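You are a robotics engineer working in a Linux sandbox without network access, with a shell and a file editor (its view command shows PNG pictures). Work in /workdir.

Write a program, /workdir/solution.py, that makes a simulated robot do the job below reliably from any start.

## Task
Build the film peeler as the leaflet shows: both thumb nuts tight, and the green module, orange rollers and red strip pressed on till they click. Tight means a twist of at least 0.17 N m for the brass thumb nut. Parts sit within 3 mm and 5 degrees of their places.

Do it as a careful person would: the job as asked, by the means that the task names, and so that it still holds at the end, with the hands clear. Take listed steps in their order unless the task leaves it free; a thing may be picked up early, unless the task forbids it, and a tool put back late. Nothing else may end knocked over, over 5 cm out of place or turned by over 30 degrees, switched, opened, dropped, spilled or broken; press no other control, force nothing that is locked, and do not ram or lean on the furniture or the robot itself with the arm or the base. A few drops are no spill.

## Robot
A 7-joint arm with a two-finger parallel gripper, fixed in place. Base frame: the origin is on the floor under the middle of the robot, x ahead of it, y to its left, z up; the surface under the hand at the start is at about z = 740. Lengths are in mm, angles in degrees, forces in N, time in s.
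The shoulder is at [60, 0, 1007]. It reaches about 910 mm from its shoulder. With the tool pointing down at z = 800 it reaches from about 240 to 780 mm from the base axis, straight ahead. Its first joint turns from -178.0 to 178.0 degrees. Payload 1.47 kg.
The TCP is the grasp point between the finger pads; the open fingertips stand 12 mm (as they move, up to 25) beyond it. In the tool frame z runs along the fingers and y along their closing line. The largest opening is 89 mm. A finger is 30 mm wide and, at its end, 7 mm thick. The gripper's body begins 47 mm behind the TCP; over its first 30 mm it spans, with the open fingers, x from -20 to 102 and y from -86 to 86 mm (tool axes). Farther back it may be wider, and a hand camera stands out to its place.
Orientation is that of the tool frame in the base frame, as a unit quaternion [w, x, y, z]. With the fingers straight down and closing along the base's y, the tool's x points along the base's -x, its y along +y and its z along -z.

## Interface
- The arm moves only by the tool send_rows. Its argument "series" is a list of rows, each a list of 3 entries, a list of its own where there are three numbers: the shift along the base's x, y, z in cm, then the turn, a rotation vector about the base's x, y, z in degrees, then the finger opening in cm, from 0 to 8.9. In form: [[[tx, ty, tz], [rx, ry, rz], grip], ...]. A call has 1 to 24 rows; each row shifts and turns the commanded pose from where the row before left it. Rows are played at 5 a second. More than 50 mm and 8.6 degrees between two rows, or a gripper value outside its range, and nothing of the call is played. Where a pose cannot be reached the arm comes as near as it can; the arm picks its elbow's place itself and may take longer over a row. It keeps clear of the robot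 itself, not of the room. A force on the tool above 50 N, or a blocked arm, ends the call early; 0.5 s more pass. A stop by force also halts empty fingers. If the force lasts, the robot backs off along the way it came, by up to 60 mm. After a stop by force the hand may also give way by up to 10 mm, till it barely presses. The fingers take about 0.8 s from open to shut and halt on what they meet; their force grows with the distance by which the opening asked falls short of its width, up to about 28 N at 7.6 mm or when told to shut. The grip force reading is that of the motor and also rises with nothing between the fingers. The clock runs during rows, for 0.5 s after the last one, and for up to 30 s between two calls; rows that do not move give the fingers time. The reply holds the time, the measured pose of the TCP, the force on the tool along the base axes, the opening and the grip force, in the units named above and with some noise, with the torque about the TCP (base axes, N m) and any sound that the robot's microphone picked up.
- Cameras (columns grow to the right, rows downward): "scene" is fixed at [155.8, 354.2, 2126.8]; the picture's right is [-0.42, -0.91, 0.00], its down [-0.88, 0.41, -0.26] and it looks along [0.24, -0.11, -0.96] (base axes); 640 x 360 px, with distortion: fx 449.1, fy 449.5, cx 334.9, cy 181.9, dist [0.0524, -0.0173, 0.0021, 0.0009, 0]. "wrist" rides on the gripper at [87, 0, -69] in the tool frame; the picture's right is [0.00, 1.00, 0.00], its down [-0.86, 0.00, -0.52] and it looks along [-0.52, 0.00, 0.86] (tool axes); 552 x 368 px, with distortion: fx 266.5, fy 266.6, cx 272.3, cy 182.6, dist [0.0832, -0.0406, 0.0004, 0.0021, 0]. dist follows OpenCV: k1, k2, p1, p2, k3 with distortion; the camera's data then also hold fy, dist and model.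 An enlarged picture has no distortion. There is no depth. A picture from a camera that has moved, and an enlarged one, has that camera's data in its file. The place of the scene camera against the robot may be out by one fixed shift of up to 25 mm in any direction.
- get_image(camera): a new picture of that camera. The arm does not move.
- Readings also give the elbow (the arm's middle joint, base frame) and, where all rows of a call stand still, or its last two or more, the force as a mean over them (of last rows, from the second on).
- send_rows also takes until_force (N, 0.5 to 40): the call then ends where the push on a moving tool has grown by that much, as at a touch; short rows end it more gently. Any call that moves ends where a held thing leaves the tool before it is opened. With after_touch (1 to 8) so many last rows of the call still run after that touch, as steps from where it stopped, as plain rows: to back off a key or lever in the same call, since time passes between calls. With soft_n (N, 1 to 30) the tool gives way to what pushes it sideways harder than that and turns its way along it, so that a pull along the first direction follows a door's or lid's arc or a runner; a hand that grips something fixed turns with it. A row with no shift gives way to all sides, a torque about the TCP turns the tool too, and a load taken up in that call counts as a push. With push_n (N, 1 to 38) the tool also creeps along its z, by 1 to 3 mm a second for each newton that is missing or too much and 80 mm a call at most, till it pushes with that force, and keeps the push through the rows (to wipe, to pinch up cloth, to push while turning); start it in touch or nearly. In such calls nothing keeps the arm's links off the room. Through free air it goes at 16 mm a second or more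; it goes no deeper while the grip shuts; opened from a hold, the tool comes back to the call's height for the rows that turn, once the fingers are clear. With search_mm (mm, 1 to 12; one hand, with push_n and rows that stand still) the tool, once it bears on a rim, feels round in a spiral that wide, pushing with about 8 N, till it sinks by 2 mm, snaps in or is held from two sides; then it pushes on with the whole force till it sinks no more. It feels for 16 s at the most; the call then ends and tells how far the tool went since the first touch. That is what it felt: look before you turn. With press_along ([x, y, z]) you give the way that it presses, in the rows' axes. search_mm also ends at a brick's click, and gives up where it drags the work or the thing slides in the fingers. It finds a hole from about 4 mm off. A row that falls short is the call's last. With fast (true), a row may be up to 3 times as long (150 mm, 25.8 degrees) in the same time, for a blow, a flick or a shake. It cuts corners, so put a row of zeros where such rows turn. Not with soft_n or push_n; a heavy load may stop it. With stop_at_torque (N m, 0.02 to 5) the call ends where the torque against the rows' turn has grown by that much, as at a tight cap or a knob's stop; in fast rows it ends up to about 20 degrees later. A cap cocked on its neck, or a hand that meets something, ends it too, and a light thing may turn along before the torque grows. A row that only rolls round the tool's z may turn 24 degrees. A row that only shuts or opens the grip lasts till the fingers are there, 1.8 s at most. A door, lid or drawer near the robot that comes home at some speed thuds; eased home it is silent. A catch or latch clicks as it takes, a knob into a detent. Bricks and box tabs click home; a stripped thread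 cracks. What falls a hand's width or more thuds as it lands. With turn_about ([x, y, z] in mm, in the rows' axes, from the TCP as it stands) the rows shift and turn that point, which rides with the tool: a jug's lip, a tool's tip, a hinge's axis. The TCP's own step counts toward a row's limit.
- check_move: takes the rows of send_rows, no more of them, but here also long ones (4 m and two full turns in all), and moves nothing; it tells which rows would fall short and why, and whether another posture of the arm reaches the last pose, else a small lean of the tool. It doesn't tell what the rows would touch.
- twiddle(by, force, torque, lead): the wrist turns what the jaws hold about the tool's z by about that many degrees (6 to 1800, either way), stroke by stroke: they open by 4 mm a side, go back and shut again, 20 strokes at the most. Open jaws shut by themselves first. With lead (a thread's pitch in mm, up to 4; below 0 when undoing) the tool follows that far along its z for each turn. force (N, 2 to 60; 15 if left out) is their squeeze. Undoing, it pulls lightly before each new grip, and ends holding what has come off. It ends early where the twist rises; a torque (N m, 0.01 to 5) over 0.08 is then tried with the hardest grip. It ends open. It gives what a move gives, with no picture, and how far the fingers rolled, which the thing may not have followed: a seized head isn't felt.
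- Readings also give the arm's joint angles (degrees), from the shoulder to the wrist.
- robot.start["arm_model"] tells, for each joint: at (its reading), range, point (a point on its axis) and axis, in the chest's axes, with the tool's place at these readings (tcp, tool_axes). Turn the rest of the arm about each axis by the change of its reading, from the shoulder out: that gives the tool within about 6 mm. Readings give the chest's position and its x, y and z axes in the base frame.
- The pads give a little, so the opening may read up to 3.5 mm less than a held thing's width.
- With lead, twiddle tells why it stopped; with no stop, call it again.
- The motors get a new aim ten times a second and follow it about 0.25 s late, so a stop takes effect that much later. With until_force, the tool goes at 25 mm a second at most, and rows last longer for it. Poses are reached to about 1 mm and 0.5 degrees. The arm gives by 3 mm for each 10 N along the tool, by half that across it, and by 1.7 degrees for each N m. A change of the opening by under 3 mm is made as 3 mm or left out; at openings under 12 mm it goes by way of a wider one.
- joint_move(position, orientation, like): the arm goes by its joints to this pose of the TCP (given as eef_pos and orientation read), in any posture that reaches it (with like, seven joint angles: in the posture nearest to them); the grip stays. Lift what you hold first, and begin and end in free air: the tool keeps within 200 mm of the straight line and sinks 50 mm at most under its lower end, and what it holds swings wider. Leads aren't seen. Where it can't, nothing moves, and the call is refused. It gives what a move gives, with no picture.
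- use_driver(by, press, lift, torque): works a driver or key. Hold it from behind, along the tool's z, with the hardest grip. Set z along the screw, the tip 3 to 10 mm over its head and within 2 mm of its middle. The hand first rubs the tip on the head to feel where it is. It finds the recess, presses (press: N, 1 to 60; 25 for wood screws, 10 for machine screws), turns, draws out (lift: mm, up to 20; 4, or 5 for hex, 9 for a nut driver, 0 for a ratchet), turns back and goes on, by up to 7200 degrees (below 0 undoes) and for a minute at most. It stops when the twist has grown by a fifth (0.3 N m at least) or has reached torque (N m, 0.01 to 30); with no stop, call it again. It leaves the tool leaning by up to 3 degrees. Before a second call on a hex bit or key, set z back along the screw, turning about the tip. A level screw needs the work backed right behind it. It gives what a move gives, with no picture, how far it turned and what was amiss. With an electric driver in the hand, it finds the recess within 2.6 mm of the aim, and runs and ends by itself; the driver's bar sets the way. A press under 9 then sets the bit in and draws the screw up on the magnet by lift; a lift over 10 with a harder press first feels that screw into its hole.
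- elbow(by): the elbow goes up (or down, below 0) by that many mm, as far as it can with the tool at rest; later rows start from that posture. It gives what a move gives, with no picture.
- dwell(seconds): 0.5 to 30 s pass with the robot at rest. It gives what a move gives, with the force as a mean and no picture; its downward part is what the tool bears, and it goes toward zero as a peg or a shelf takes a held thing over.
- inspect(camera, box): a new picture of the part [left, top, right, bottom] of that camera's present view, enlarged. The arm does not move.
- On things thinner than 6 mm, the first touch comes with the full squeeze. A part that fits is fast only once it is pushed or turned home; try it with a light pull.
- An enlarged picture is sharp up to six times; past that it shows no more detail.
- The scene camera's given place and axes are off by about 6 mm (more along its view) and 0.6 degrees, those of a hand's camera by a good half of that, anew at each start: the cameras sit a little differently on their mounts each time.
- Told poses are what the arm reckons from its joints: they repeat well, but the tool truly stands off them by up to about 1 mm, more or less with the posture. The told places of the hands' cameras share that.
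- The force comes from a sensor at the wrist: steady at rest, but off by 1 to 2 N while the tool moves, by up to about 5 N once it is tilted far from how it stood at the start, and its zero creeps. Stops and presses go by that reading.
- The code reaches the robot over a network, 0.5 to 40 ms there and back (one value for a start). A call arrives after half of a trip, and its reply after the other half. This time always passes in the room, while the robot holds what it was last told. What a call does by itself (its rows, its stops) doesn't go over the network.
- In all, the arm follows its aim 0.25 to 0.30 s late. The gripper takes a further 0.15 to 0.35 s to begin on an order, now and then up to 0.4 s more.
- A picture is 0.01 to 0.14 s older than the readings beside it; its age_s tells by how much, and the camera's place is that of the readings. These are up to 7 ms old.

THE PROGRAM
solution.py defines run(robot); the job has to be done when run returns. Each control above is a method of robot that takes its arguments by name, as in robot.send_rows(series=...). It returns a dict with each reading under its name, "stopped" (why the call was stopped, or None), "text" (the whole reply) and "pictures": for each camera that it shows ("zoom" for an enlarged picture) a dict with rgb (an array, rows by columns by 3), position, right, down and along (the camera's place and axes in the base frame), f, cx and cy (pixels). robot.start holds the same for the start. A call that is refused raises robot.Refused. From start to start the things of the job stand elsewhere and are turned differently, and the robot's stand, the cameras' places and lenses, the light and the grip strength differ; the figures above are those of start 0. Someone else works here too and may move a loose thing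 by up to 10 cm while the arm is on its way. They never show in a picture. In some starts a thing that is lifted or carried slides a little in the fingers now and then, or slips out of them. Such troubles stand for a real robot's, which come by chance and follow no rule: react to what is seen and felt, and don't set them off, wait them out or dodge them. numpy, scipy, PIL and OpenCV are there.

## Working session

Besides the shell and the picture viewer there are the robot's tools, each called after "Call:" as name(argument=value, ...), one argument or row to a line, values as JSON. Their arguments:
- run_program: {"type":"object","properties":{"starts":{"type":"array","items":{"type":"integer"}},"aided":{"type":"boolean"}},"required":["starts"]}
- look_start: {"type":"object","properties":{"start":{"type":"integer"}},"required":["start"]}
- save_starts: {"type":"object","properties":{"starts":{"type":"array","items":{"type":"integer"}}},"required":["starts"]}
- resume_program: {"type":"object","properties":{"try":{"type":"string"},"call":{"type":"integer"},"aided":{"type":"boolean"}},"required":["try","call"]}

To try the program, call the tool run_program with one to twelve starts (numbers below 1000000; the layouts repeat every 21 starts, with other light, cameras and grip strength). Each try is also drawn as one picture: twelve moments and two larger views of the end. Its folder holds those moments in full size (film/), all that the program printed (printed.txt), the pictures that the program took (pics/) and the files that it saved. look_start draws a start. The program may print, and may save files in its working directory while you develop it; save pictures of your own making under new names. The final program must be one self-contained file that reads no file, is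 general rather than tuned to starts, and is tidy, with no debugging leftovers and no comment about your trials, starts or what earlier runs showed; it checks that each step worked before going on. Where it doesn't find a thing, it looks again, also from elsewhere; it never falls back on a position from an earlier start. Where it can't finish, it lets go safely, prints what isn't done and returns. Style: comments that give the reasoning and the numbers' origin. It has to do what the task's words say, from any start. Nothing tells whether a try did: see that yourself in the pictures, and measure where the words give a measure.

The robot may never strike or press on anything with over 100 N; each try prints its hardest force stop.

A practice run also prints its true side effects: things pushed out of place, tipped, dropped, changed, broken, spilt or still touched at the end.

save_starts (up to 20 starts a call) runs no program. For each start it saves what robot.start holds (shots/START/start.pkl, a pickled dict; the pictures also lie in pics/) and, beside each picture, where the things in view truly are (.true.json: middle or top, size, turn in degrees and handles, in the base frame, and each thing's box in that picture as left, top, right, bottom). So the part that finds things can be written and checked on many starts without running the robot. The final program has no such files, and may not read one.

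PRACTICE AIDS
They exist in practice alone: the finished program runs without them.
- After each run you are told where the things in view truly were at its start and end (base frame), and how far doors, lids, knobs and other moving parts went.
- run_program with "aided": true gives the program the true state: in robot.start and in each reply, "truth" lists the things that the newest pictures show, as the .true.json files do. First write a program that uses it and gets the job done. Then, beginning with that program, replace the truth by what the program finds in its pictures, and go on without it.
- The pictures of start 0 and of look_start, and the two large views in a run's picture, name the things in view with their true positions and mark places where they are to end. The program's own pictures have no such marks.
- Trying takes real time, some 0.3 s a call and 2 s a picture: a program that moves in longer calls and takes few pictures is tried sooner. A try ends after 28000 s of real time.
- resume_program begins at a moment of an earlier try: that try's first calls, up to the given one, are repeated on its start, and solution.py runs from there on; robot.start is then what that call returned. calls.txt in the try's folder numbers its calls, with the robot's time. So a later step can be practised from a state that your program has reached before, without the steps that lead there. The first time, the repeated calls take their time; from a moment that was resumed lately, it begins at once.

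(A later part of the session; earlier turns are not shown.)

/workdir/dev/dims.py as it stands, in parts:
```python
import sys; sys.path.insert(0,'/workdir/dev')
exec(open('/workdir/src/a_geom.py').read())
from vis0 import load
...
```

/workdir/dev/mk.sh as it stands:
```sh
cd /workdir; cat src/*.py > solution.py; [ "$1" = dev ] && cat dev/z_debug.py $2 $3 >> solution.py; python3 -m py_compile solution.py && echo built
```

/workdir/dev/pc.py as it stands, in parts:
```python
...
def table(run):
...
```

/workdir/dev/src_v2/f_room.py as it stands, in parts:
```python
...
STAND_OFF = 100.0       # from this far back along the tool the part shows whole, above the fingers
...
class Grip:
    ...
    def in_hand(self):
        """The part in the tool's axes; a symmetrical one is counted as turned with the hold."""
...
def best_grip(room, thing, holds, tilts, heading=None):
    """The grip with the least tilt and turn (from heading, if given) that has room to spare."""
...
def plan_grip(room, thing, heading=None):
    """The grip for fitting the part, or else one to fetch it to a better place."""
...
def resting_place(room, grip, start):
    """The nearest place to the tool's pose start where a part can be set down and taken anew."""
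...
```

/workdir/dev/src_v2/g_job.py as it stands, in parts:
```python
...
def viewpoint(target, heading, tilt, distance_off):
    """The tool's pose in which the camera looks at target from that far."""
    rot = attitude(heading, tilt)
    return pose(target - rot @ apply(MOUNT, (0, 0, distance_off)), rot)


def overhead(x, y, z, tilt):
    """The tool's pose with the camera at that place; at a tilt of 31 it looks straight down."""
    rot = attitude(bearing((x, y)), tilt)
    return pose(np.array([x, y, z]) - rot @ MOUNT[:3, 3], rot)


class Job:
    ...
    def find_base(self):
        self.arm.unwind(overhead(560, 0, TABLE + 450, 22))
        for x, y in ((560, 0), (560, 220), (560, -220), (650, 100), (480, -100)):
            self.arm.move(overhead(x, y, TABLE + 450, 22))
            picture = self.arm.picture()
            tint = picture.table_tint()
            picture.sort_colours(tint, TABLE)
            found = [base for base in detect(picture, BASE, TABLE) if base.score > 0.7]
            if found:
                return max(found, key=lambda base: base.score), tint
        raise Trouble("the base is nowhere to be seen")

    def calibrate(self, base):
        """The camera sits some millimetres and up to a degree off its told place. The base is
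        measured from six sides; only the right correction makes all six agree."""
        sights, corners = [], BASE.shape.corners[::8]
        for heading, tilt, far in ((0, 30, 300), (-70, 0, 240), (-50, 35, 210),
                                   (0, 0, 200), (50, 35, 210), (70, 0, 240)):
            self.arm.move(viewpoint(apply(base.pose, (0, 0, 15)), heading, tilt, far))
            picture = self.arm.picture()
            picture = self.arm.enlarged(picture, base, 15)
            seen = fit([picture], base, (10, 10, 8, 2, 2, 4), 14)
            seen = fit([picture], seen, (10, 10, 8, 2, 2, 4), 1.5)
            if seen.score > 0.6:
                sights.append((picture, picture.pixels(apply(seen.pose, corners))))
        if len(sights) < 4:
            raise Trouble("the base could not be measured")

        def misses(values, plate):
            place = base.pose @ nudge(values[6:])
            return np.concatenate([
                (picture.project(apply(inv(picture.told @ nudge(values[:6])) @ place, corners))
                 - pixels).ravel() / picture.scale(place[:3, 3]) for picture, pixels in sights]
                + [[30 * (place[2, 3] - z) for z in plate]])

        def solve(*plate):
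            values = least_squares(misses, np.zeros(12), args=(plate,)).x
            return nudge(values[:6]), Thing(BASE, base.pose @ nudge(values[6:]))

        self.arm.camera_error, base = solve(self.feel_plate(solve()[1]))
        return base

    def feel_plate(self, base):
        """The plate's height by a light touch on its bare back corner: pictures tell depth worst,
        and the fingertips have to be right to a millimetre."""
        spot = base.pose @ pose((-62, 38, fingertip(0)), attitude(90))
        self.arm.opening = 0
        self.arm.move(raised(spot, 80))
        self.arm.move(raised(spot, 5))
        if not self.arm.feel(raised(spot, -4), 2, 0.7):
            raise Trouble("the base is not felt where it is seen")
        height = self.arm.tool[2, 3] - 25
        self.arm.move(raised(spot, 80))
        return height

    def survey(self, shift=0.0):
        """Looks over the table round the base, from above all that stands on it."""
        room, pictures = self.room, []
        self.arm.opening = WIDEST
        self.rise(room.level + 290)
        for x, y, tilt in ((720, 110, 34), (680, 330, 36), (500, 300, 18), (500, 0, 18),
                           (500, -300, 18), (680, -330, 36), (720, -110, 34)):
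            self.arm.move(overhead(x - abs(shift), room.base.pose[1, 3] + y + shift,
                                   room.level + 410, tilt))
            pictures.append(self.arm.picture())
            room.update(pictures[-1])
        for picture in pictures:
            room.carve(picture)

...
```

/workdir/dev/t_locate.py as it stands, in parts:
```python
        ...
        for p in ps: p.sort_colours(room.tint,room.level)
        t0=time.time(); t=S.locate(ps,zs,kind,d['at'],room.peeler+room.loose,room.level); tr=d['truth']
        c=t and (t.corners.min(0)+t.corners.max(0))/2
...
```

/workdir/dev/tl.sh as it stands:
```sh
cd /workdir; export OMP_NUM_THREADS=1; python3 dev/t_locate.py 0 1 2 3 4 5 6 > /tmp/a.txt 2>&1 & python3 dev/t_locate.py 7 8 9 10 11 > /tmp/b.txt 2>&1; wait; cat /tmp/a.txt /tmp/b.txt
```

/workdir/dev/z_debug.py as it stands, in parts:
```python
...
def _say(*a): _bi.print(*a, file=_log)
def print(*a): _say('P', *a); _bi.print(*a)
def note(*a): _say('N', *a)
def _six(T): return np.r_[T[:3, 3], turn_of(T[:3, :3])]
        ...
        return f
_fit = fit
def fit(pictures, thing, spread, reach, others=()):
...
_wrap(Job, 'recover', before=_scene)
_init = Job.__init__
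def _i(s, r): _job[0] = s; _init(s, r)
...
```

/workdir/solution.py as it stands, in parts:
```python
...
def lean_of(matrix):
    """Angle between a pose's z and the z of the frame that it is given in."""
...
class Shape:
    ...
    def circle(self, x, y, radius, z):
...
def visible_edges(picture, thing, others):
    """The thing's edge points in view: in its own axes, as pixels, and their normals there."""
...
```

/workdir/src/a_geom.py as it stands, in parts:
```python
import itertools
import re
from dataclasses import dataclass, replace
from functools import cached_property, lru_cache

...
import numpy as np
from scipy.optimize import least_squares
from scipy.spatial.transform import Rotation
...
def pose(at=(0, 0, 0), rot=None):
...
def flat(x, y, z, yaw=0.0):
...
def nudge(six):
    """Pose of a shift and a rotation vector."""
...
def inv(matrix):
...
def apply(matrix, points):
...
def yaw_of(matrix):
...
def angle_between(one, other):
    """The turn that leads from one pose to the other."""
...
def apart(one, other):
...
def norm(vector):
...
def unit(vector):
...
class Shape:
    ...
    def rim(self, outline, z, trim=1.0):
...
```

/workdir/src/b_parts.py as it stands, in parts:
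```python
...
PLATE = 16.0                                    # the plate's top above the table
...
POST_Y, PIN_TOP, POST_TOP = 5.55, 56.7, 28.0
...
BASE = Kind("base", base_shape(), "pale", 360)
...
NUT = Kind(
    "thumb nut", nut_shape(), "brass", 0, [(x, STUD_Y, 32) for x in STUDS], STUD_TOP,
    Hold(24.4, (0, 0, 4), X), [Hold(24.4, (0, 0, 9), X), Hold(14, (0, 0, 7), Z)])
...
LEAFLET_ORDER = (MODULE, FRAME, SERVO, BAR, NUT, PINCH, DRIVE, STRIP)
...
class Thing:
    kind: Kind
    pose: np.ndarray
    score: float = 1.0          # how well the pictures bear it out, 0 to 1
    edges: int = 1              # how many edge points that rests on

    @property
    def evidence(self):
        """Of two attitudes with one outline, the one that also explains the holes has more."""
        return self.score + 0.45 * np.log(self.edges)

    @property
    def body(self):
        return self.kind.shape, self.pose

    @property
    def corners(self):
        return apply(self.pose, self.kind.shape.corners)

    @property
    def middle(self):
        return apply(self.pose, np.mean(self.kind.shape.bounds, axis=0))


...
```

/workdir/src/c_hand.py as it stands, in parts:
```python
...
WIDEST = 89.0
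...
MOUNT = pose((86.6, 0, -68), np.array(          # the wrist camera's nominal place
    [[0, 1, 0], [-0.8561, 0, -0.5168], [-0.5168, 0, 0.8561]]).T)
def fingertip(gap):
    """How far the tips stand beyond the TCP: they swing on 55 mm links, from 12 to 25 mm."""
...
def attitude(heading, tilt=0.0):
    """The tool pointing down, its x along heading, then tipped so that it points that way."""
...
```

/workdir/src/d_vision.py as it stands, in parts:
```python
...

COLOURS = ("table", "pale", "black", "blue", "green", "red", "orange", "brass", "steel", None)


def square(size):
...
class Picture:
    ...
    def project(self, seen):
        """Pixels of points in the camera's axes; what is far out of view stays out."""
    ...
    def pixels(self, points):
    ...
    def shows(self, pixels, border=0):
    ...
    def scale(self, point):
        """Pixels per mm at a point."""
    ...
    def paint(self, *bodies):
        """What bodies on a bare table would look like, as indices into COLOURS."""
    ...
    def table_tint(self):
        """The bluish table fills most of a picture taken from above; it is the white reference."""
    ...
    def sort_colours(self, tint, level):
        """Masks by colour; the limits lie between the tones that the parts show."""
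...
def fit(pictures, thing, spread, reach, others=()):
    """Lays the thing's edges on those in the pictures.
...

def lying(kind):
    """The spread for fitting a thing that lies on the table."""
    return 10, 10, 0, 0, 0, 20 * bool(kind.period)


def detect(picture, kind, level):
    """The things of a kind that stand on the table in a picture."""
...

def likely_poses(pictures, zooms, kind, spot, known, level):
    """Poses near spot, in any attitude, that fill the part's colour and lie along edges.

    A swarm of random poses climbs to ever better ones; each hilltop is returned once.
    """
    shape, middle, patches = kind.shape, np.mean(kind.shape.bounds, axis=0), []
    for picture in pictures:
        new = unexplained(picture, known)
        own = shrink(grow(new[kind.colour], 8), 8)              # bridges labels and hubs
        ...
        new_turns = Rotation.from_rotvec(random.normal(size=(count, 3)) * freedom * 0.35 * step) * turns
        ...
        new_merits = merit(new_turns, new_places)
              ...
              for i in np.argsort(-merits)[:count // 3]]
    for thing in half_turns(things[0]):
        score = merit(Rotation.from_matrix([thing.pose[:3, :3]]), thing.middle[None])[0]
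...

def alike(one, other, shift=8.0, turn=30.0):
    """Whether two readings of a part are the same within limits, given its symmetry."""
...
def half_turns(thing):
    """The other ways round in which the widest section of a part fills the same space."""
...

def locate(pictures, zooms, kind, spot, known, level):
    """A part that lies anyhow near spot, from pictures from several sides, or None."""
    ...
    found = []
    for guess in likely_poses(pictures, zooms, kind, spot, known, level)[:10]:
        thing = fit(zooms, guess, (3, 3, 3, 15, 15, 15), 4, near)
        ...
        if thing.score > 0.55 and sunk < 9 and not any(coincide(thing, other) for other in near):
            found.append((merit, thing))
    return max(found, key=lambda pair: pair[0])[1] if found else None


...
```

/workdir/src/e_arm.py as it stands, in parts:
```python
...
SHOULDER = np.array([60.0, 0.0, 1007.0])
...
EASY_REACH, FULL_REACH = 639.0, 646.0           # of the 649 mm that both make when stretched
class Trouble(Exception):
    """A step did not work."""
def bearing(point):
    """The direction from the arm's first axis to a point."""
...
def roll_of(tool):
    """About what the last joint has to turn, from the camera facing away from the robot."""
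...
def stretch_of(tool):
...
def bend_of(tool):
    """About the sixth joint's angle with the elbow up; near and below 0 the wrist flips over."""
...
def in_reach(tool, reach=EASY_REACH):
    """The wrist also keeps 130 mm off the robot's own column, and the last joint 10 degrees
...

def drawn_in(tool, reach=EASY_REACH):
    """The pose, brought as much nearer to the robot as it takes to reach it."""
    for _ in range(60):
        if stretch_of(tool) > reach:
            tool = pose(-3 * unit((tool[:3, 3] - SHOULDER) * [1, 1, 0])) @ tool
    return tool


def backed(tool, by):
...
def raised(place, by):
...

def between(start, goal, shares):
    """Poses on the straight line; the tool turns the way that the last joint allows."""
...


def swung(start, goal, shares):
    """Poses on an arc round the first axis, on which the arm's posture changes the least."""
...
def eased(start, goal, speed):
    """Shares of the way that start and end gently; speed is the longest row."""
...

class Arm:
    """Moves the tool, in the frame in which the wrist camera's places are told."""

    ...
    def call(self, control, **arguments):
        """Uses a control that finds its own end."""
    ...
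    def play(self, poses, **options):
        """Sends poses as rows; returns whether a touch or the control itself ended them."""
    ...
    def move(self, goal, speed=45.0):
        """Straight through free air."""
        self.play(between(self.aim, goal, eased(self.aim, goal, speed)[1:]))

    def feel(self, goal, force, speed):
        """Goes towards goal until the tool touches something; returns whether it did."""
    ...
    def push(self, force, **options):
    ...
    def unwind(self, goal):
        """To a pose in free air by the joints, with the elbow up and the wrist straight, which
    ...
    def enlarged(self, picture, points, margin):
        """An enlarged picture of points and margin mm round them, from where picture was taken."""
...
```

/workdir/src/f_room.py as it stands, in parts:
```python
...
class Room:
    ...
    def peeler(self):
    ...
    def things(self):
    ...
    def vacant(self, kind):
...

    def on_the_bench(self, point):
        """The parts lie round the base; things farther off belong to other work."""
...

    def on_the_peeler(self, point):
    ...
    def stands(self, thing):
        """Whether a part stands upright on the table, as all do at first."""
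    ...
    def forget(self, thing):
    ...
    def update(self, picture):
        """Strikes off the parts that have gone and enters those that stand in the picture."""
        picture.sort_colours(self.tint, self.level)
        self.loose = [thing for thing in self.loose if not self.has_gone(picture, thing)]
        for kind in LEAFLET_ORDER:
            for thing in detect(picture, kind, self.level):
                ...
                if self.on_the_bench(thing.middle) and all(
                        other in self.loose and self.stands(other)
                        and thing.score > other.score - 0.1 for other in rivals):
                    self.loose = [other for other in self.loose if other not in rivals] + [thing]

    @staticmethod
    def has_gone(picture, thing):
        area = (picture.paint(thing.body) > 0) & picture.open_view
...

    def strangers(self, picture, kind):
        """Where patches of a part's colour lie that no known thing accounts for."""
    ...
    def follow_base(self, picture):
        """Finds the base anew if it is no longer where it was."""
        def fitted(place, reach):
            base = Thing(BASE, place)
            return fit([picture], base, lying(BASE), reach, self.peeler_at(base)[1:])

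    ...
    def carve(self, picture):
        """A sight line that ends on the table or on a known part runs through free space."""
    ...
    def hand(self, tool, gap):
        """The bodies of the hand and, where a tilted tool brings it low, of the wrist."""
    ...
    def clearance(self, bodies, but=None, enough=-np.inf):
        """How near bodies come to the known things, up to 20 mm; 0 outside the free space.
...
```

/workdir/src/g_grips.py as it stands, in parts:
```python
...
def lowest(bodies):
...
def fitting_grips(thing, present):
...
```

```bash
cd /workdir
python3 - <<'E'
import re
# --- parts: all_round flag
s=open('src/b_parts.py').read()
s=s.replace("""    edges: int = 1              # how many edge points that rests on
""","""    edges: int = 1              # how many edge points that rests on
    all_round: bool = False     # whether it was seen from several sides
""")
open('src/b_parts.py','w').write(s)
# --- vision: one spread for lying things, hints
s=open('src/d_vision.py').read()
s=s.replace('''def lying(kind):
    """The spread for fitting a thing that lies on the table."""
    return 10, 10, 0, 0, 0, 20 * bool(kind.period)


''','').replace("lying(kind)","LYING")
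s=s.replace('''"brass", "steel", None)
''','''"brass", "steel", None)
LYING = (10, 10, 0, 0, 0, 20)           # the spread for fitting a thing that can only slide and turn
''')
s=s.replace("def likely_poses(pictures, zooms, kind, spot, known, level):","def likely_poses(pictures, zooms, kind, spot, known, level, hints):")
s=s.replace("for thing in half_turns(things[0]):","for thing in half_turns(things[0]) + hints:")
s=s.replace("def locate(pictures, zooms, kind, spot, known, level):","def locate(pictures, zooms, kind, spot, known, level, hints):")
s=s.replace("likely_poses(pictures, zooms, kind, spot, known, level)[:10]","likely_poses(pictures, zooms, kind, spot, known, level, hints)[:10]")
s=s.replace("found.append((merit, thing))","found.append((merit, replace(thing, all_round=True)))")
open('src/d_vision.py','w').write(s)
s=open('src/f_room.py').read()
s=s.replace("lying(BASE)","LYING")
s=s.replace("""                        other in self.loose and self.stands(other)
""","""                        other in self.loose and not other.all_round
""")
s=s.replace('''    def on_the_bench(self, point):''','''    def loose_of(self, kind):
        return [thing for thing in self.loose if thing.kind is kind]

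    def on_the_bench(self, point):''')
open('src/f_room.py','w').write(s)
s=open('src/e_arm.py').read()
s=s.replace('''def drawn_in(tool, reach=EASY_REACH):
    """The pose, brought as much nearer to the robot as it takes to reach it."""
    for _ in range(60):
        if stretch_of(tool) > reach:
            tool = pose(-3 * unit((tool[:3, 3] - SHOULDER) * [1, 1, 0])) @ tool
    return tool
''','''def nearer(tool, by):
    return pose(-by * unit((tool[:3, 3] - SHOULDER) * [1, 1, 0])) @ tool


def drawn_in(tool):
    """The pose, brought as much nearer to the robot as it takes to reach it."""
    return next((nearer(tool, by) for by in range(0, 300, 3)
                 if stretch_of(nearer(tool, by)) < FULL_REACH), tool)
''')
s=s.replace('''def between(start, goal, shares):''','''def at_height(place, z):
    return raised(place, z - place[2, 3])


def between(start, goal, shares):''')
s=s.replace('''class Arm:
''','''def straight(start, goal, speed):
    return between(start, goal, eased(start, goal, speed)[1:])


class Arm:
''')
s=s.replace("self.play(between(self.aim, goal, eased(self.aim, goal, speed)[1:]))","self.play(straight(self.aim, goal, speed))")
open('src/e_arm.py','w').write(s)
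s=open('dev/t_locate.py').read().replace("room.peeler+room.loose,room.level)","room.peeler+room.loose,room.level,[])"); open('dev/t_locate.py','w').write(s)
E
cat > src/h_carry.py <<'E'


# ---------------------------------------------------------------------------
# Moving about, taking and setting down.
# ---------------------------------------------------------------------------

class Carrier:
    def __init__(self, robot):
        self.arm = Arm(robot)
        self.room = None
        self.held = None        # the part in the fingers, in the tool's axes
        self.grip = None        # how it was taken
        self.lost = None        # a part that has to be looked for, where it last was

    @property
    def carried(self):
        return Thing(self.held.kind, self.arm.tool @ self.held.pose)

    @property
    def is_gripping(self):
        """The pads give by up to 3.5 mm."""
        return self.arm.opening == 0 and -3.5 < self.arm.gap - self.grip.hold.width < 1.5

    def bodies(self, tool):
        """The hand and what it holds, with the tool at that pose."""
        if self.held:
            return self.room.hand(tool, self.arm.gap) + [(self.held.kind.shape, tool @ self.held.pose)]
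        return self.room.hand(tool, self.arm.opening)

    def above(self, tool, height):
        """The pose raised as far as needed to have hand and part that high above the table."""
        return raised(tool, max(0.0, self.room.level + height - lowest(self.bodies(tool))))

    def rise(self, height):
        goal = self.above(self.arm.aim, height)
        if apart(goal, self.arm.aim) > 0.5:
            self.arm.move(drawn_in(goal), 30)

    def clear_height(self, tool):
        """The least z of the TCP, from the pose's own up, with 8 mm of room all round.

        Parts are carried low, so that one that slips does not fall far. The empty hand stays
        above any part that may have been put in its way.
        """
        tool = self.above(tool, 20 if self.held else 55)
        for extra in range(0, 166, 15):
            if self.room.clearance(self.bodies(drawn_in(raised(tool, extra))), enough=8) >= 8:
                return tool[2, 3] + extra
        return np.inf

    def travel(self, goal):
        """Swings round to goal, over what lies in the way, or round it on the robot's side."""
        if self.arm.is_twisted and not self.held:
            self.untwist()
        start, speed = self.arm.aim, 25 if self.held else 38
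        shares, ends = eased(start, goal, speed), (start[2, 3], goal[2, 3])
        for detour in (0, 60, 120):
            route = [at_height(nearer(tool, detour * np.sin(np.pi * share)), min(ends))
                     for share, tool in zip(shares, swung(start, goal, shares))]
            heights = np.array([self.clear_height(tool) for tool in route])
            if np.isfinite(heights[1:-1]).all():
                break
        heights[np.isinf(heights)] = max(*ends, self.room.level + 200)
        heights[[0, -1]] = np.maximum(heights[[0, -1]], ends)
        # One hump, a step wider than the obstacles, with slopes of 45 degrees.
        heights = maximum_filter1d(heights, 3)
        heights = np.minimum(np.maximum.accumulate(heights), np.maximum.accumulate(heights[::-1])[::-1])
        run = np.cumsum([0] + [max(apart(a, b), 3 * angle_between(a, b))
                               for a, b in zip(route, route[1:])])
        route = [drawn_in(at_height(tool, (heights - np.abs(run - here)).max()))
                 for tool, here in zip(route, run)]
        self.arm.play(straight(start, route[0], speed) + route[1:] + straight(route[-1], goal, speed))

    def untwist(self):
        """Straightens the arm high up and near the robot, as the hand swings wide on the way."""
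        with suppress(Trouble):
            self.rise(200)
        heading = bearing(self.arm.aim[:3, 3])
        spot = apply(flat(*SHOULDER[:2], self.room.level, heading), (450, 0, 260))
        with suppress(Trouble):
            self.arm.unwind(pose(spot, attitude(heading)))

    def take(self, grip):
        """Shuts the fingers on a part, from the stand-off before it."""
        arm, room, name = self.arm, self.room, grip.thing.kind.name
        room.forget(grip.thing)
        self.grip, self.lost, arm.opening = grip, grip.thing, grip.opening
        arm.move(backed(grip.tool, 30))
        touched = arm.feel(grip.tool, 3, 4)
        arrived = not touched or apart(arm.tool, grip.tool) < 2.5
        if arrived:
            if touched:
                arm.move(raised(arm.aim, 1))
            arm.grip(0)
        if not self.is_gripping:
            gap = arm.gap
            if gap > 2:         # with nothing there, the part was moved and the grip is not to blame
                room.failures.append(grip.tool)
            self.let_go(grip.opening)
            raise Trouble(f"the fingers shut to {gap} mm at the {name}" if arrived
                          else f"the fingers met something on their way to the {name}")
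        place = inv(arm.tool) @ grip.tool @ grip.in_hand
        place[1, 3] = grip.in_hand[1, 3]                    # the fingers centre it between them
        self.held, self.lost = Thing(grip.thing.kind, place), None

    def let_go(self, opening):
        self.held = None
        self.arm.grip(opening)
        self.arm.move(backed(self.arm.aim, 45), 20)

    def lose(self):
        """Opens the hand where it is; the part will have to be looked for."""
        self.lost = self.carried
        self.let_go(max(self.grip.opening, self.arm.gap + 4))

    def lift_off(self):
        """On the peeler a part may be caught on a pin, so it is drawn up clear of them gently."""
        goal = self.above(self.arm.aim, PLATE + PIN_TOP + 5)
        if self.room.on_the_peeler(self.carried.middle) and self.arm.feel(goal, 9, 3):
            self.room.failures.append(self.grip.tool)
            self.lose()
            raise Trouble(f"the {self.lost.kind.name} is caught")

    def set_down(self, tool, there):
        """Sets the held part on the table, by touch, since it may have slid in the fingers."""
        self.lift_off()
        self.travel(raised(tool, 12))
        self.arm.feel(raised(tool, -4), 2, 1.2)
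        self.let_go(self.grip.opening + 4)
        if self.room.stands(there):
            self.room.loose.append(there)
        else:
            self.lost = there   # on its side it may roll

    def withdraw(self):
        """Lowers what is still held on to what is under it, and takes the hand away."""
        with suppress(Trouble):
            if self.held and self.is_gripping:
                self.arm.feel(raised(self.arm.aim, self.room.level - 3 - lowest(
                    self.bodies(self.arm.aim))), 3, 2)
        with suppress(Trouble):
            if self.held:
                self.lose()
            self.rise(200)
E
cat > src/i_look.py <<'E'


# ---------------------------------------------------------------------------
# Looking for things.
# ---------------------------------------------------------------------------

TABLE = 740.0           # its height as the task gives it, good enough to find the base
# Roll and tilt of the tool for looking at a spot: three that differ most, then ones for far spots.
VIEWS = ((-70, 0), (0, 40), (70, 0), (0, 0), (-35, 20), (35, 20), (-30, 45), (30, 45), (0, 60),
         (-20, 60), (20, 60), (-120, 0), (120, 0))


def viewpoint(target, heading, tilt, far):
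    """The tool's pose in which the camera looks at target from that far."""
    rot = attitude(heading, tilt)
    return pose(target - rot @ apply(MOUNT, (0, 0, far)), rot)


def overhead(x, y, z, tilt):
    """The tool's pose with the camera at that place; at a tilt of 31 it looks straight down."""
    rot = attitude(bearing((x, y)), tilt)
    return drawn_in(pose(np.array([x, y, z]) - rot @ MOUNT[:3, 3], rot))


class Finder(Carrier):
    def find_base(self):
        self.arm.unwind(overhead(560, 0, TABLE + 450, 22))
        for x, y in ((560, 0), (560, 220), (560, -220), (650, 100), (480, -100)):
            self.arm.move(overhead(x, y, TABLE + 450, 22))
            picture = self.arm.picture()
            tint = picture.table_tint()
            picture.sort_colours(tint, TABLE)
            found = [base for base in detect(picture, BASE, TABLE) if base.score > 0.7]
            if found:
                return max(found, key=lambda base: base.score), tint
        raise Trouble("the base is nowhere to be seen")

    def calibrate(self, base):
        """The camera sits some millimetres and up to a degree off its told place. The base is
        measured from six sides; only the right correction makes all six agree."""
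        sights, corners = [], BASE.shape.corners[::8]
        for heading, tilt, far in ((0, 30, 300), (-70, 0, 240), (-50, 35, 210),
                                   (0, 0, 200), (50, 35, 210), (70, 0, 240)):
            self.arm.move(viewpoint(apply(base.pose, (0, 0, 15)), heading, tilt, far))
            picture = self.arm.enlarged(self.arm.picture(), base.corners, 15)
            seen = fit([picture], base, (10, 10, 8, 2, 2, 4), 14)
            seen = fit([picture], seen, (10, 10, 8, 2, 2, 4), 1.5)
            if seen.score > 0.6:
                sights.append((picture, picture.pixels(apply(seen.pose, corners))))
        if len(sights) < 4:
            raise Trouble("the base could not be measured")

        def misses(values, plate):
            place = base.pose @ nudge(values[6:])
            return np.concatenate([
                (picture.project(apply(inv(picture.told @ nudge(values[:6])) @ place, corners))
                 - pixels).ravel() / picture.scale(place[:3, 3]) for picture, pixels in sights]
                + [[30 * (place[2, 3] - z) for z in plate]])

        def solve(*plate):
            values = least_squares(misses, np.zeros(12), args=(plate,)).x
            return nudge(values[:6]), Thing(BASE, base.pose @ nudge(values[6:]))

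        self.arm.camera_error, base = solve(self.feel_plate(solve()[1]))
        return base

    def feel_plate(self, base):
        """The plate's height by a light touch on its bare back corner: pictures tell depth worst,
        and the fingertips have to be right to a millimetre."""
        spot = base.pose @ pose((-62, 38, fingertip(0)), attitude(90))
        self.arm.opening = 0
        self.arm.move(raised(spot, 80))
        self.arm.move(raised(spot, 5))
        touched = self.arm.feel(raised(spot, -4), 2, 0.7)
        height = self.arm.tool[2, 3] - 25
        self.arm.move(raised(spot, 80))
        if not touched:
            raise Trouble("the base is not felt where it is seen")
        return height

    def survey(self, shift=0.0):
        """Looks over the table round the base, from above all that stands on it."""
        room, pictures = self.room, []
        self.arm.opening = WIDEST
        self.rise(290)
        for x, y, tilt in ((720, 110, 34), (680, 330, 36), (500, 300, 18), (500, 0, 18),
                           (500, -300, 18), (680, -330, 36), (720, -110, 34)):
            self.arm.move(overhead(x - abs(shift), room.base.pose[1, 3] + y + shift,
                                   room.level + 410, tilt))
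            pictures.append(self.arm.picture())
            room.update(pictures[-1])
        for picture in pictures:
            room.carve(picture)
        return pictures

    def views(self, spot, far):
        """Pictures of a spot, one side after the other."""
        room, self.arm.opening = self.room, WIDEST
        tools = [viewpoint(spot, bearing(spot) + roll, tilt, far) for roll, tilt in VIEWS]
        tools = [tool for tool in tools
                 if in_reach(tool) and room.clearance(room.hand(tool, WIDEST), enough=10) >= 10]
        for tool in sorted(sorted(tools, key=lambda tool: bend_of(tool) < 5)[:3], key=roll_of):
            self.travel(tool)
            picture = self.arm.picture()
            picture.sort_colours(room.tint, room.level)
            yield picture

    def look_round(self, kind, spot):
        """How a part lies at a spot, or None if there is none."""
        room, size, pictures, zooms = self.room, kind.shape.size.max(), [], []
        for picture in self.views(spot, 190 + 0.7 * size):
            pictures.append(picture)
            zooms.append(self.arm.enlarged(picture, spot[None], size / 2 + 22))
        seated = [Thing(kind, room.base.pose @ seat) for seat in room.vacant(kind)]
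        return locate(pictures, zooms, kind, spot, room.things, room.level, seated) if zooms else None

    def examine(self, kind, spots, done):
        """Looks round the first spots that are not yet done, till it has found a part."""
        for spot in spots:
            if len(done) < 5 and all(norm((spot - other)[:2]) > 15 for other in done):
                done.append(spot)
                thing = self.look_round(kind, spot)
                if thing:
                    self.room.enter(thing)
                    return True
        return False

    def search(self):
        """Finds the lost part: from high up by its colour, then from close by."""
        room, kind, last, done = self.room, self.lost.kind, self.lost.middle, []
        last[2] = room.level + (PLATE + 20 if room.on_the_peeler(last) else 10)
        self.rise(150)
        for picture in self.views(last, 350):
            room.strike_off(picture)
            spots = sorted(room.strangers(picture, kind), key=lambda spot: norm(spot - last))
            if self.examine(kind, spots[:2], done):
                break
        else:
            self.examine(kind, [last], [])
        self.lost = None

    def measure(self, picture, thing):
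        """A loose part's exact place, or None if a close look shows that it does not lie so."""
        zoom = self.arm.enlarged(picture, thing.corners, 8)
        others = [other for other in self.room.things if other is not thing]
        guesses = [thing] + ([] if thing.all_round else half_turns(thing)[:2])
        seen = max((fit([zoom], guess, LYING, 3, others) for guess in guesses),
                   key=lambda seen: seen.evidence)
        if seen.score > 0.4 if thing.all_round else seen.score > 0.6 and self.room.stands(seen):
            return replace(seen, all_round=thing.all_round)
        return None
E
cat > src/j_job.py <<'E'


# ---------------------------------------------------------------------------
# The job.
# ---------------------------------------------------------------------------

TIGHT = 0.24            # N m: the 0.17 asked for, with a margin for the wrist sensor's error
SETBACKS = 8            # how often one step of the leaflet may go wrong


class Impasse(Exception):
    """The job cannot be finished."""


class Job(Finder):
    def choose(self, kind):
        """A grip on the next part of a kind. First comes one that has fallen, as it may be in the
        way; then one that can be fitted at once, the surest and nearest first."""
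        room = self.room
        for shift in (50, -50, None):
            parts = sorted(room.loose_of(kind), key=lambda thing: apart(thing.pose, room.base.pose)
                           + 3000 * max(0, 0.75 - thing.score))
            grips = itertools.chain(
                (plan_grip(room, thing) for thing in parts if not room.stands(thing)),
                (best_grip(room, fitting_grips(thing, None)) for thing in parts),
                (plan_grip(room, thing) for thing in parts))
            grip = next(filter(None, grips), None)
            if grip or not room.vacant(kind):
                return grip
            if shift:
                pictures = self.survey(shift)
                if len(room.loose_of(kind)) < len(room.vacant(kind)):
                    self.examine(kind, [spot for picture in pictures
                                        for spot in room.strangers(picture, kind)], [])
        raise Impasse(f"no {kind.name} that can be gripped is to be seen")

    def approach(self, grip):
        """Brings the hand before a part and looks again, since it may have been moved meanwhile.
        Returns the corrected grip, or None if another has to be chosen."""
        room, kind = self.room, grip.thing.kind
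        self.arm.opening = grip.opening
        self.travel(backed(grip.tool, STAND_OFF))
        picture, count = self.arm.picture(), len(room.loose_of(kind))
        room.update(picture)
        near = [thing for thing in room.loose_of(kind) if norm(thing.middle - grip.thing.middle) < 15]
        if not near:
            self.lost = grip.thing if len(room.loose_of(kind)) < count else None
            return None
        seen = self.measure(picture, near[0])
        room.forget(near[0])
        if not seen:
            self.lost = near[0]
            return None
        room.loose.append(seen)
        room.carve(picture)
        again = plan_grip(room, seen, grip.tool)
        if again and angle_between(again.tool, grip.tool) < 21 and apart(again.tool, grip.tool) < 20:
            return again
        return None

    def pick(self, kind):
        """Takes a part as it is held for fitting; one that lies badly is first set down better.
        Returns False if it turns out that none is needed any more."""
        for _ in range(12):
            if self.lost:
                self.search()
            grip = self.room.vacant(kind) and self.choose(kind)
            if not grip:
                return False
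            grip = self.approach(grip)
            if grip and grip.fits:
                self.take(grip)
                return True
            if grip:
                place = resting_place(self.room, grip, grip.thing.middle)
                self.take(grip)
                self.set_down(*place)
        raise Trouble(f"the {kind.name} could not be taken")

    def sight(self):
        """Measures the base and the held part from one place, so that the camera's errors
        cancel; the part may have slid in the fingers."""
        room, picture = self.room, self.arm.picture()
        expected = Thing(self.held.kind, picture.tool @ self.held.pose)
        zoom = self.arm.enlarged(picture, expected.corners, 8)
        turn = bool(expected.kind.period)
        # One view tells depth poorly, so height and lean are only set free if it did slide.
        part = fit([zoom], expected, (3, 3, 0, 0, 0, turn), 5, room.peeler)
        if apart(part.pose, expected.pose) > 1.2 or part.score < 0.6:
            part = fit([zoom], expected, (3, 3, 3, 4, 4, turn), 7, room.peeler)
            part = fit([zoom], part, (3, 3, 3, 4, 4, turn), 1.5, room.peeler)
        base = fit([picture], room.base, (2, 2, 0.3, 0, 0, 1), 2.5, room.peeler[1:] + [part])
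        if part.score < 0.4 or base.score < 0.4:
            raise Trouble(f"the {part.kind.name} is not to be made out over its place")
        room.base = base
        self.held = Thing(part.kind, inv(zoom.tool) @ part.pose)

    def tool_at(self, seat, height):
        """The tool's pose that has the held part that high above its seat."""
        return self.room.base.pose @ raised(seat, height) @ inv(self.held.pose)

    def height(self, seat):
        return (inv(self.room.base.pose @ seat) @ self.carried.pose)[2, 3]

    def bring(self):
        """Brings the held part over a seat, unless it has fallen on to one; returns that seat."""
        kind, place = self.held.kind, inv(self.room.base.pose) @ self.carried.pose
        turns = np.arange(0, 360, kind.period) if kind.period else (0, yaw_of(place))
        seats = [[seat @ flat(0, 0, 0, turn) for turn in turns] for seat in self.room.vacant(kind)]
        for seat in itertools.chain(*seats):
            if (norm((seat - place)[:2, 3]) < 2.5 and place[2, 3] < kind.mouth
                    and angle_between(seat, place) < 3):
                return seat
        seat = min(seats[0] if kind.period else seats[0][:1],
                   key=lambda seat: abs(roll_of(self.tool_at(seat, 0))))
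        self.lift_off()
        self.travel(self.tool_at(seat, kind.mouth - seat[2, 3] + 10))
        return seat

    def lower(self, seat):
        """Lowers the held part on to its seat; where it lands on a rim, it feels for the hole."""
        arm, kind = self.arm, self.held.kind
        mouth = kind.mouth - seat[2, 3]
        # A loose fit drops all the way and a click fit to within 2 mm; a nut meets its thread 5.5 mm
        # up. Each limit lies between that and the height of the rim.
        home = 8.5 if kind is NUT else 2.5 if kind.clicks else 6
        for _ in range(3):
            touched = False
            if self.height(seat) > mouth:
                self.sight()
                arm.move(self.tool_at(seat, mouth + 3), 10)
                touched = arm.feel(self.tool_at(seat, max(mouth - 6, -4)), 3, 1)
            if not touched:
                arm.feel(self.tool_at(seat, -4), 4, 2)
            note("   lowered", round(self.height(seat), 2))
            for radius in (2, 3):
                if self.is_gripping and self.height(seat) > home:
                    arm.push(30 if kind.clicks else 8, search_mm=radius)
                    note("   searched", round(self.height(seat), 2))
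            if not self.is_gripping:
                raise Trouble(f"the {kind.name} is no longer in the fingers")
            if self.height(seat) <= home:
                return
            arm.feel(raised(arm.aim, mouth + 10 - self.height(seat)), 9, 3)
        raise Trouble(f"the {kind.name} does not go down on to its place")

    def press(self, seat, clicks):
        """Pushes the held part home, no harder than it takes; push fits need 6 to 30 N."""
        for force in (12, 20, 30, 36):
            if self.arm.clicks > clicks:
                return
            # The arm gives by 3 mm for each 10 N.
            self.arm.feel(raised(self.arm.aim, -3 - force / 2.5), force, 1)
        if self.arm.clicks == clicks and self.height(seat) > 1.5:
            raise Trouble(f"the {self.held.kind.name} does not click")

    def tighten(self):
        """Runs the nut down its 1 mm thread, till the twist has stopped it twice in a row."""
        stops = 0
        for _ in range(8):
            stop = self.arm.call("twiddle", by=90 if stops else 1800, force=15, torque=TIGHT,
                                 lead=1.0)["stopped"] or ""
            stops = stops + 1 if "torque asked" in stop else 0
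            if stops == 2:
                return
            if "nothing" in stop:
                break
        self.lose()
        raise Trouble("the thumb nut does not come tight")

    def check(self, part):
        """Whether a part that was just let go sits on its seat, within the task's 3 mm and 5
        degrees. One picture mostly tells; in doubt it is looked at from all round."""
        room, picture = self.room, self.arm.picture()
        seen = fit([self.arm.enlarged(picture, part.corners, 8)], part,
                   (0.5, 0.5, 5, 2, 2, 2 * bool(part.kind.period)), 4, room.peeler)
        if seen.score > 0.55 and alike(seen, part, 2.2, 4):
            return True
        self.lost = part
        self.rise(150)
        seen = self.look_round(part.kind, part.middle)
        self.lost = None if seen else part
        if seen and not alike(seen, part, 3, 5):
            room.enter(seen)
        return bool(seen) and alike(seen, part, 3, 5)

    def insert(self):
        kind, clicks = self.held.kind, self.arm.clicks
        seat = self.bring()
        self.lower(seat)
        if kind.clicks:
            self.press(seat, clicks)
        if kind is NUT:
            self.tighten()
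        note("   home", round(self.height(seat), 2))
        self.let_go(max(self.grip.opening, self.arm.gap))
        if not self.check(Thing(kind, self.room.base.pose @ seat)):
            raise Trouble(f"the {kind.name} does not sit on its place")
        self.room.fitted.append(Thing(kind, seat))

    def recover(self):
        """After a step that went wrong: sets aside what is still held, to take it afresh."""
        if self.held and self.is_gripping:
            grip = replace(self.grip, in_hand=self.held.pose)
            self.set_down(*resting_place(self.room, grip, self.carried.middle))
            self.room.follow_base(next(self.views(self.room.base.middle, 350)))
        elif self.held:
            self.lose()

    def build(self):
        base, tint = self.find_base()
        self.room = Room(self.calibrate(base), tint)
        self.survey()
        for kind in LEAFLET_ORDER:
            setbacks = 0
            while self.room.vacant(kind):
                try:
                    self.recover()
                    if self.pick(kind):
                        self.insert()
                except Trouble as trouble:
                    print(f"Setback: {trouble}.")
                    setbacks += 1
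                    if setbacks > SETBACKS:
                        raise


def run(robot):
    job = Job(robot)
    try:
        job.build()
        print("The film peeler is built.")
    except (Trouble, Impasse) as reason:
        left = [kind.name for kind in LEAFLET_ORDER if not job.room or job.room.vacant(kind)]
        print(f"Stopped: {reason}. Not done: {', '.join(left)}.")
    finally:
        if job.room:
            job.withdraw()
E
python3 - <<'E'
s=open('/workdir/src/a_geom.py').read()
s=s.replace("import re\n","import re\nfrom contextlib import suppress\n").replace("from scipy.optimize","from scipy.ndimage import maximum_filter1d\nfrom scipy.optimize")
open('/workdir/src/a_geom.py','w').write(s)
s=open('/workdir/src/f_room.py').read()
s=s.replace('''        self.loose = [thing for thing in self.loose if not self.has_gone(picture, thing)]
        for kind''','''        self.strike_off(picture)
        for kind''')
a=s.index("    @staticmethod\n    def has_gone"); b=s.index("    def strangers(")
s=s[:a]+'''    def strike_off(self, picture):
        """Forgets the parts in whose place the picture shows bare table."""
        for thing in self.loose:
            area = (picture.paint(thing.body) > 0) & picture.open_view
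            if (picture.shows(picture.pixels(thing.corners)).mean() > 0.45
                    and area.sum() > 30 and picture.colours["table"][area].mean() > 0.75):
                self.forget(thing)

    def enter(self, thing):
        """Notes a part that was found. One that needs no push or turn may have fallen into place."""
        kind = thing.kind
        for seat in self.vacant(kind) if not kind.clicks and kind is not NUT else ():
            if alike(thing, Thing(kind, self.base.pose @ seat), 2.5, 4):
                return self.fitted.append(Thing(kind, seat))
        self.loose.append(thing)

'''+s[b:]
open('/workdir/src/f_room.py','w').write(s)
E
grep -h "  fit " runs/012_start*/log.txt | head -0; python3 - <<'E'
import re,glob,collections,numpy as np
# scores of the old measure / verify fits
M=collections.defaultdict(list);V=collections.defaultdict(list);G=collections.defaultdict(list)
for f in glob.glob('/workdir/runs/012_start*/log.txt'):
    L=[l for l in open(f) if not l.startswith(' #')]
    for i,l in enumerate(L):
        m=re.match(r'  fit (.*?) \[(.*)\] score (.*)',l)
        if not m: continue
        v=[float(x) for x in m.group(2).split()]+[float(m.group(3))]
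        if L[i-1].startswith('N    home'): V[m.group(1)].append(v)
        elif i+1<len(L) and L[i+1].startswith('TAKE'): M[m.group(1)].append(v[-1])
        elif L[i-1].startswith('INSERT'): G[m.group(1)].append(v)
np.set_printoptions(precision=2,suppress=True,linewidth=200)
for k in M: print('measure',k,np.sort(M[k])[:6])
for k in V: a=np.array(V[k]); print('verify',k,len(a),a.mean(0),np.abs(a).max(0),a[:,-1].min())
for k in G: a=np.array(G[k]); print('sight',k,len(a),np.sort(np.hypot(a[:,0],a[:,1]))[-6:],np.sort(a[:,-1])[:4])
E
```

```text
measure green module [0.59 0.63 0.64 0.66 0.67 0.67]
measure frame [0.56 0.57 0.58 0.62 0.63 0.7 ]
measure servo [0.51 0.52 0.52 0.52 0.52 0.54]
measure clamp bar [0.68 0.77 0.78 0.81 0.92]
measure thumb nut [0.49 0.49 0.5  0.52 0.65 0.72]
measure pinch roller [0.69 0.7  0.7  0.7  0.71 0.71]
measure orange roller [0.78 0.79 0.81 0.83 0.85 0.85]
measure red strip [0.94 0.98]
verify green module 6 [ 0.03 -0.28 -0.21 -2.62 -0.21  0.13  0.68] [0.3  0.43 0.42 2.82 0.43 0.3  0.73] 0.63
verify frame 6 [-0.15  0.14 -0.2   1.06 -0.05 -0.04  0.89] [0.37 0.7  0.44 1.23 0.21 0.16 0.91] 0.88
verify servo 22 [-0.2   1.81  1.67  1.27 -0.07 -0.29  0.85] [0.97 2.44 2.56 1.53 0.65 1.12 0.95] 0.79
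verify clamp bar 3 [ 0.08 -0.45 -2.29 -2.12  1.38 -0.17  0.96] [0.44 0.85 3.99 2.65 2.15 0.26 0.97] 0.95
verify thumb nut 5 [-0.08 -0.21 -1.22  0.35  0.2   0.    0.68] [0.86 0.46 3.55 1.22 0.92 0.   0.84] 0.25
verify pinch roller 8 [ 0.36 -0.54  0.41 -2.29 -0.09  0.    0.69] [0.77 0.78 0.71 3.27 0.45 0.   0.71] 0.67
verify orange roller 7 [-0.24  0.89  1.11 -0.38  0.12  0.    0.78] [0.54 1.64 1.41 0.7  0.29 0.   0.85] 0.69
verify red strip 1 [ 0.54  0.2  -0.84 -0.02 -0.55  0.1   0.81] [0.54 0.2  0.84 0.02 0.55 0.1  0.81] 0.81
sight green module 6 [0.14 0.3  0.36 0.47 0.81 0.92] [0.67 0.77 0.79 0.8 ]
sight frame 6 [0.17 0.38 0.45 0.8  1.09 5.52] [0.43 0.68 0.7  0.76]
sight servo 22 [0.79 1.02 1.05 1.1  1.24 1.77] [0.61 0.63 0.64 0.64]
sight clamp bar 3 [0.88 1.5  1.54] [0.66 0.75 0.8 ]
sight thumb nut 5 [0.24 0.33 0.34 0.61 2.48] [0.38 0.68 0.7  0.78]
sight pinch roller 8 [0.24 0.47 0.56 0.82 0.99 1.97] [0.46 0.54 0.54 0.55]
sight orange roller 7 [0.27 0.33 0.37 0.38 0.57 0.9 ] [0.62 0.75 0.78 0.79]
sight red strip 1 [1.04] [0.84]
```

```bash
cd /workdir; python3 - <<'E'
s=open('src/j_job.py').read()
s=s.replace("        if seen.score > 0.55 and alike(seen, part, 2.2, 4):\n","        if seen.score > 0.55 and alike(seen, part, 5, 4) and (seen.pose - part.pose)[2, 3] < 2.2:\n")
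open('src/j_job.py','w').write(s)
s=open('src/i_look.py').read()
s=s.replace("seen.score > 0.6 and self.room.stands(seen)","seen.score > 0.55 and self.room.stands(seen)")
open('src/i_look.py','w').write(s)
s=open('dev/z_debug.py').read()
a=s.index("_fit = fit"); b=s.index("_init = Job")
s=s[:a]+'''_fit = fit; _quiet = [0]
def _draw(p, out, others, name):
    im = (255 * (p.rgb[..., ::-1] / 255.) ** .75).astype(np.uint8).copy()
    if out:
        for u in visible_edges(p, out, others)[1]: cv2.circle(im, tuple((u * 16).astype(int)), 14, (255, 0, 255), -1, cv2.LINE_AA, 4)
    cv2.imwrite(name + '.jpg', im)
def fit(pictures, thing, spread, reach, others=()):
    out = _fit(pictures, thing, spread, reach, others); p = pictures[0]
    if not p.colours and _job[0] is not None and not _quiet[0]:
        piv = flat(*thing.pose[:3, 3], yaw_of(thing.pose))
        _say('  fit', thing.kind.name, _six(inv(piv) @ out.pose @ inv(thing.pose) @ piv), 'score %.2f n%d l%.0f' % (out.score, out.edges, lean_of(thing.pose)))
        name = 'fit_%04d_%s' % (_n[0], thing.kind.name.split()[-1])
        if _last[0] == name and spread is LYING and out.evidence < _last[1]: return out
        _last[:] = name, out.evidence
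        _draw(p, out, others, name)
        _pickle.dump(dict(told=p.told, error=p.error, gap=_job[0].arm.gap, kind=thing.kind.name, start=thing.pose, out=out.pose, spread=spread, reach=reach, others=[(o.kind.name, o.pose) for o in others]), open(name + '.pkl', 'wb'))
    return out
_last = [None, 0]
_locate = locate
def locate(pictures, zooms, kind, spot, known, level, hints):
    _quiet[0] = 1; out = _locate(pictures, zooms, kind, spot, known, level, hints); _quiet[0] = 0
    for i, z in enumerate(zooms): _draw(z, out, known, 'loc_%04d_%d' % (_n[0], i))
    return out
def _state(s):
    r = s.room; L = lambda ts: [(t.kind.name, t.pose, t.score, t.edges, t.all_round) for t in ts if t]
    _pickle.dump(dict(error=s.arm.camera_error, base=r.base.pose, tint=r.tint, fitted=L(r.fitted), loose=L(r.loose), lost=L([s.lost]), failures=r.failures, views=[p.number for p, _ in r.views]), open('state_%04d.pkl' % _n[0], 'wb'))
_pic = Arm._picture
def _numbered(s, *a): p = _pic(s, *a); p.number = _n[0]; return p
Arm._picture = _numbered
def _wrap(cls, name, before=None, after=None):
    g = getattr(cls, name)
    def f(s, *a, **k):
        if before: _say(name.upper(), before(s, *a, **k))
        t = _time.process_time(); r = g(s, *a, **k)
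        if after: _say(name, '->', after(s, r), 'cpu%.0f' % (_time.process_time() - t))
        return r
    setattr(cls, name, f)
_th = lambda t: t and '%s(%.0f,%.0f,%.0f y%.0f l%.0f s%.2f)' % (t.kind.name.split()[-1], *t.pose[:3, 3], yaw_of(t.pose), lean_of(t.pose), t.score)
_gr = lambda g: g and '%s %s w%g at%g op%d tilt%.0f roll%.0f end%d left%d cost%.1f' % (_th(g.thing), 'FIT' if g.fits else 'FETCH', g.hold.width, g.hold.at[0], g.opening, 180 - lean_of(g.tool), roll_of(g.tool), g.ending, g.turns_left, g.cost)
_wrap(Job, 'calibrate', after=lambda s, r: (_six(s.arm.camera_error), _six(r.pose), lean_of(r.pose).round(2)))
_wrap(Job, 'survey', after=lambda s, r: [_th(t) for t in sorted(s.room.loose, key=lambda t: t.kind.name)])
_wrap(Job, 'choose', after=lambda s, r: (_state(s), _gr(r))[1])
_wrap(Job, 'approach', after=lambda s, r: 'ok' if r else 'AGAIN lost=%s' % _th(s.lost))
_wrap(Job, 'take', before=lambda s, g: _gr(g))
_wrap(Job, 'set_down', before=lambda s, tool, there: (_th(there), round(roll_of(tool))))
_wrap(Job, 'insert', before=lambda s: s.held.kind.name)
_wrap(Job, 'search', before=lambda s: (_state(s), _th(s.lost))[1])
_wrap(Job, 'look_round', before=lambda s, k, spot: (_state(s), spot)[1], after=lambda s, r: _th(r))
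_wrap(Job, 'untwist', before=lambda s: '')
_wrap(Job, 'lose', before=lambda s: '')
_wrap(Job, 'feel_plate', before=lambda s, b: (_six(b.pose),), after=lambda s, r: r)
'''+s[b:]
open('dev/z_debug.py','w').write(s)
E
sh dev/mk.sh dev; python3 -m pyflakes solution.py 2>&1 | head; grep -n "def \|import" dev/vis0.py dev/pc.py; cat dev/pc.py
```

```text
built
python3.13: No module named pyflakes
dev/vis0.py:2:import json,cv2,numpy as np
dev/vis0.py:3:from scipy.optimize import least_squares
dev/vis0.py:4:def load(f):
dev/vis0.py:7:def proj(p,P):
dev/vis0.py:10:def ray(p,u,v):
dev/vis0.py:12:def onz(p,u,v,z):
dev/pc.py:2:import sys,glob,os
dev/pc.py:3:def table(run):
"pc.py RUN call... -> picture files of these calls"
import sys,glob,os
def table(run):
    fs=sorted(glob.glob(f'/workdir/runs/{run}/pics/*.png'),key=lambda f:int(os.path.basename(f).split('_')[0]))[2:]
    ns=[int(l.split()[0]) for l in open(f'/workdir/runs/{run}/calls.txt') if l.split()[-1] in('get_image','inspect')]
    return dict(zip(ns,fs))
if __name__=='__main__':
    t=table(sys.argv[1]); print(' '.join(t[int(n)] for n in sys.argv[2:]))
```

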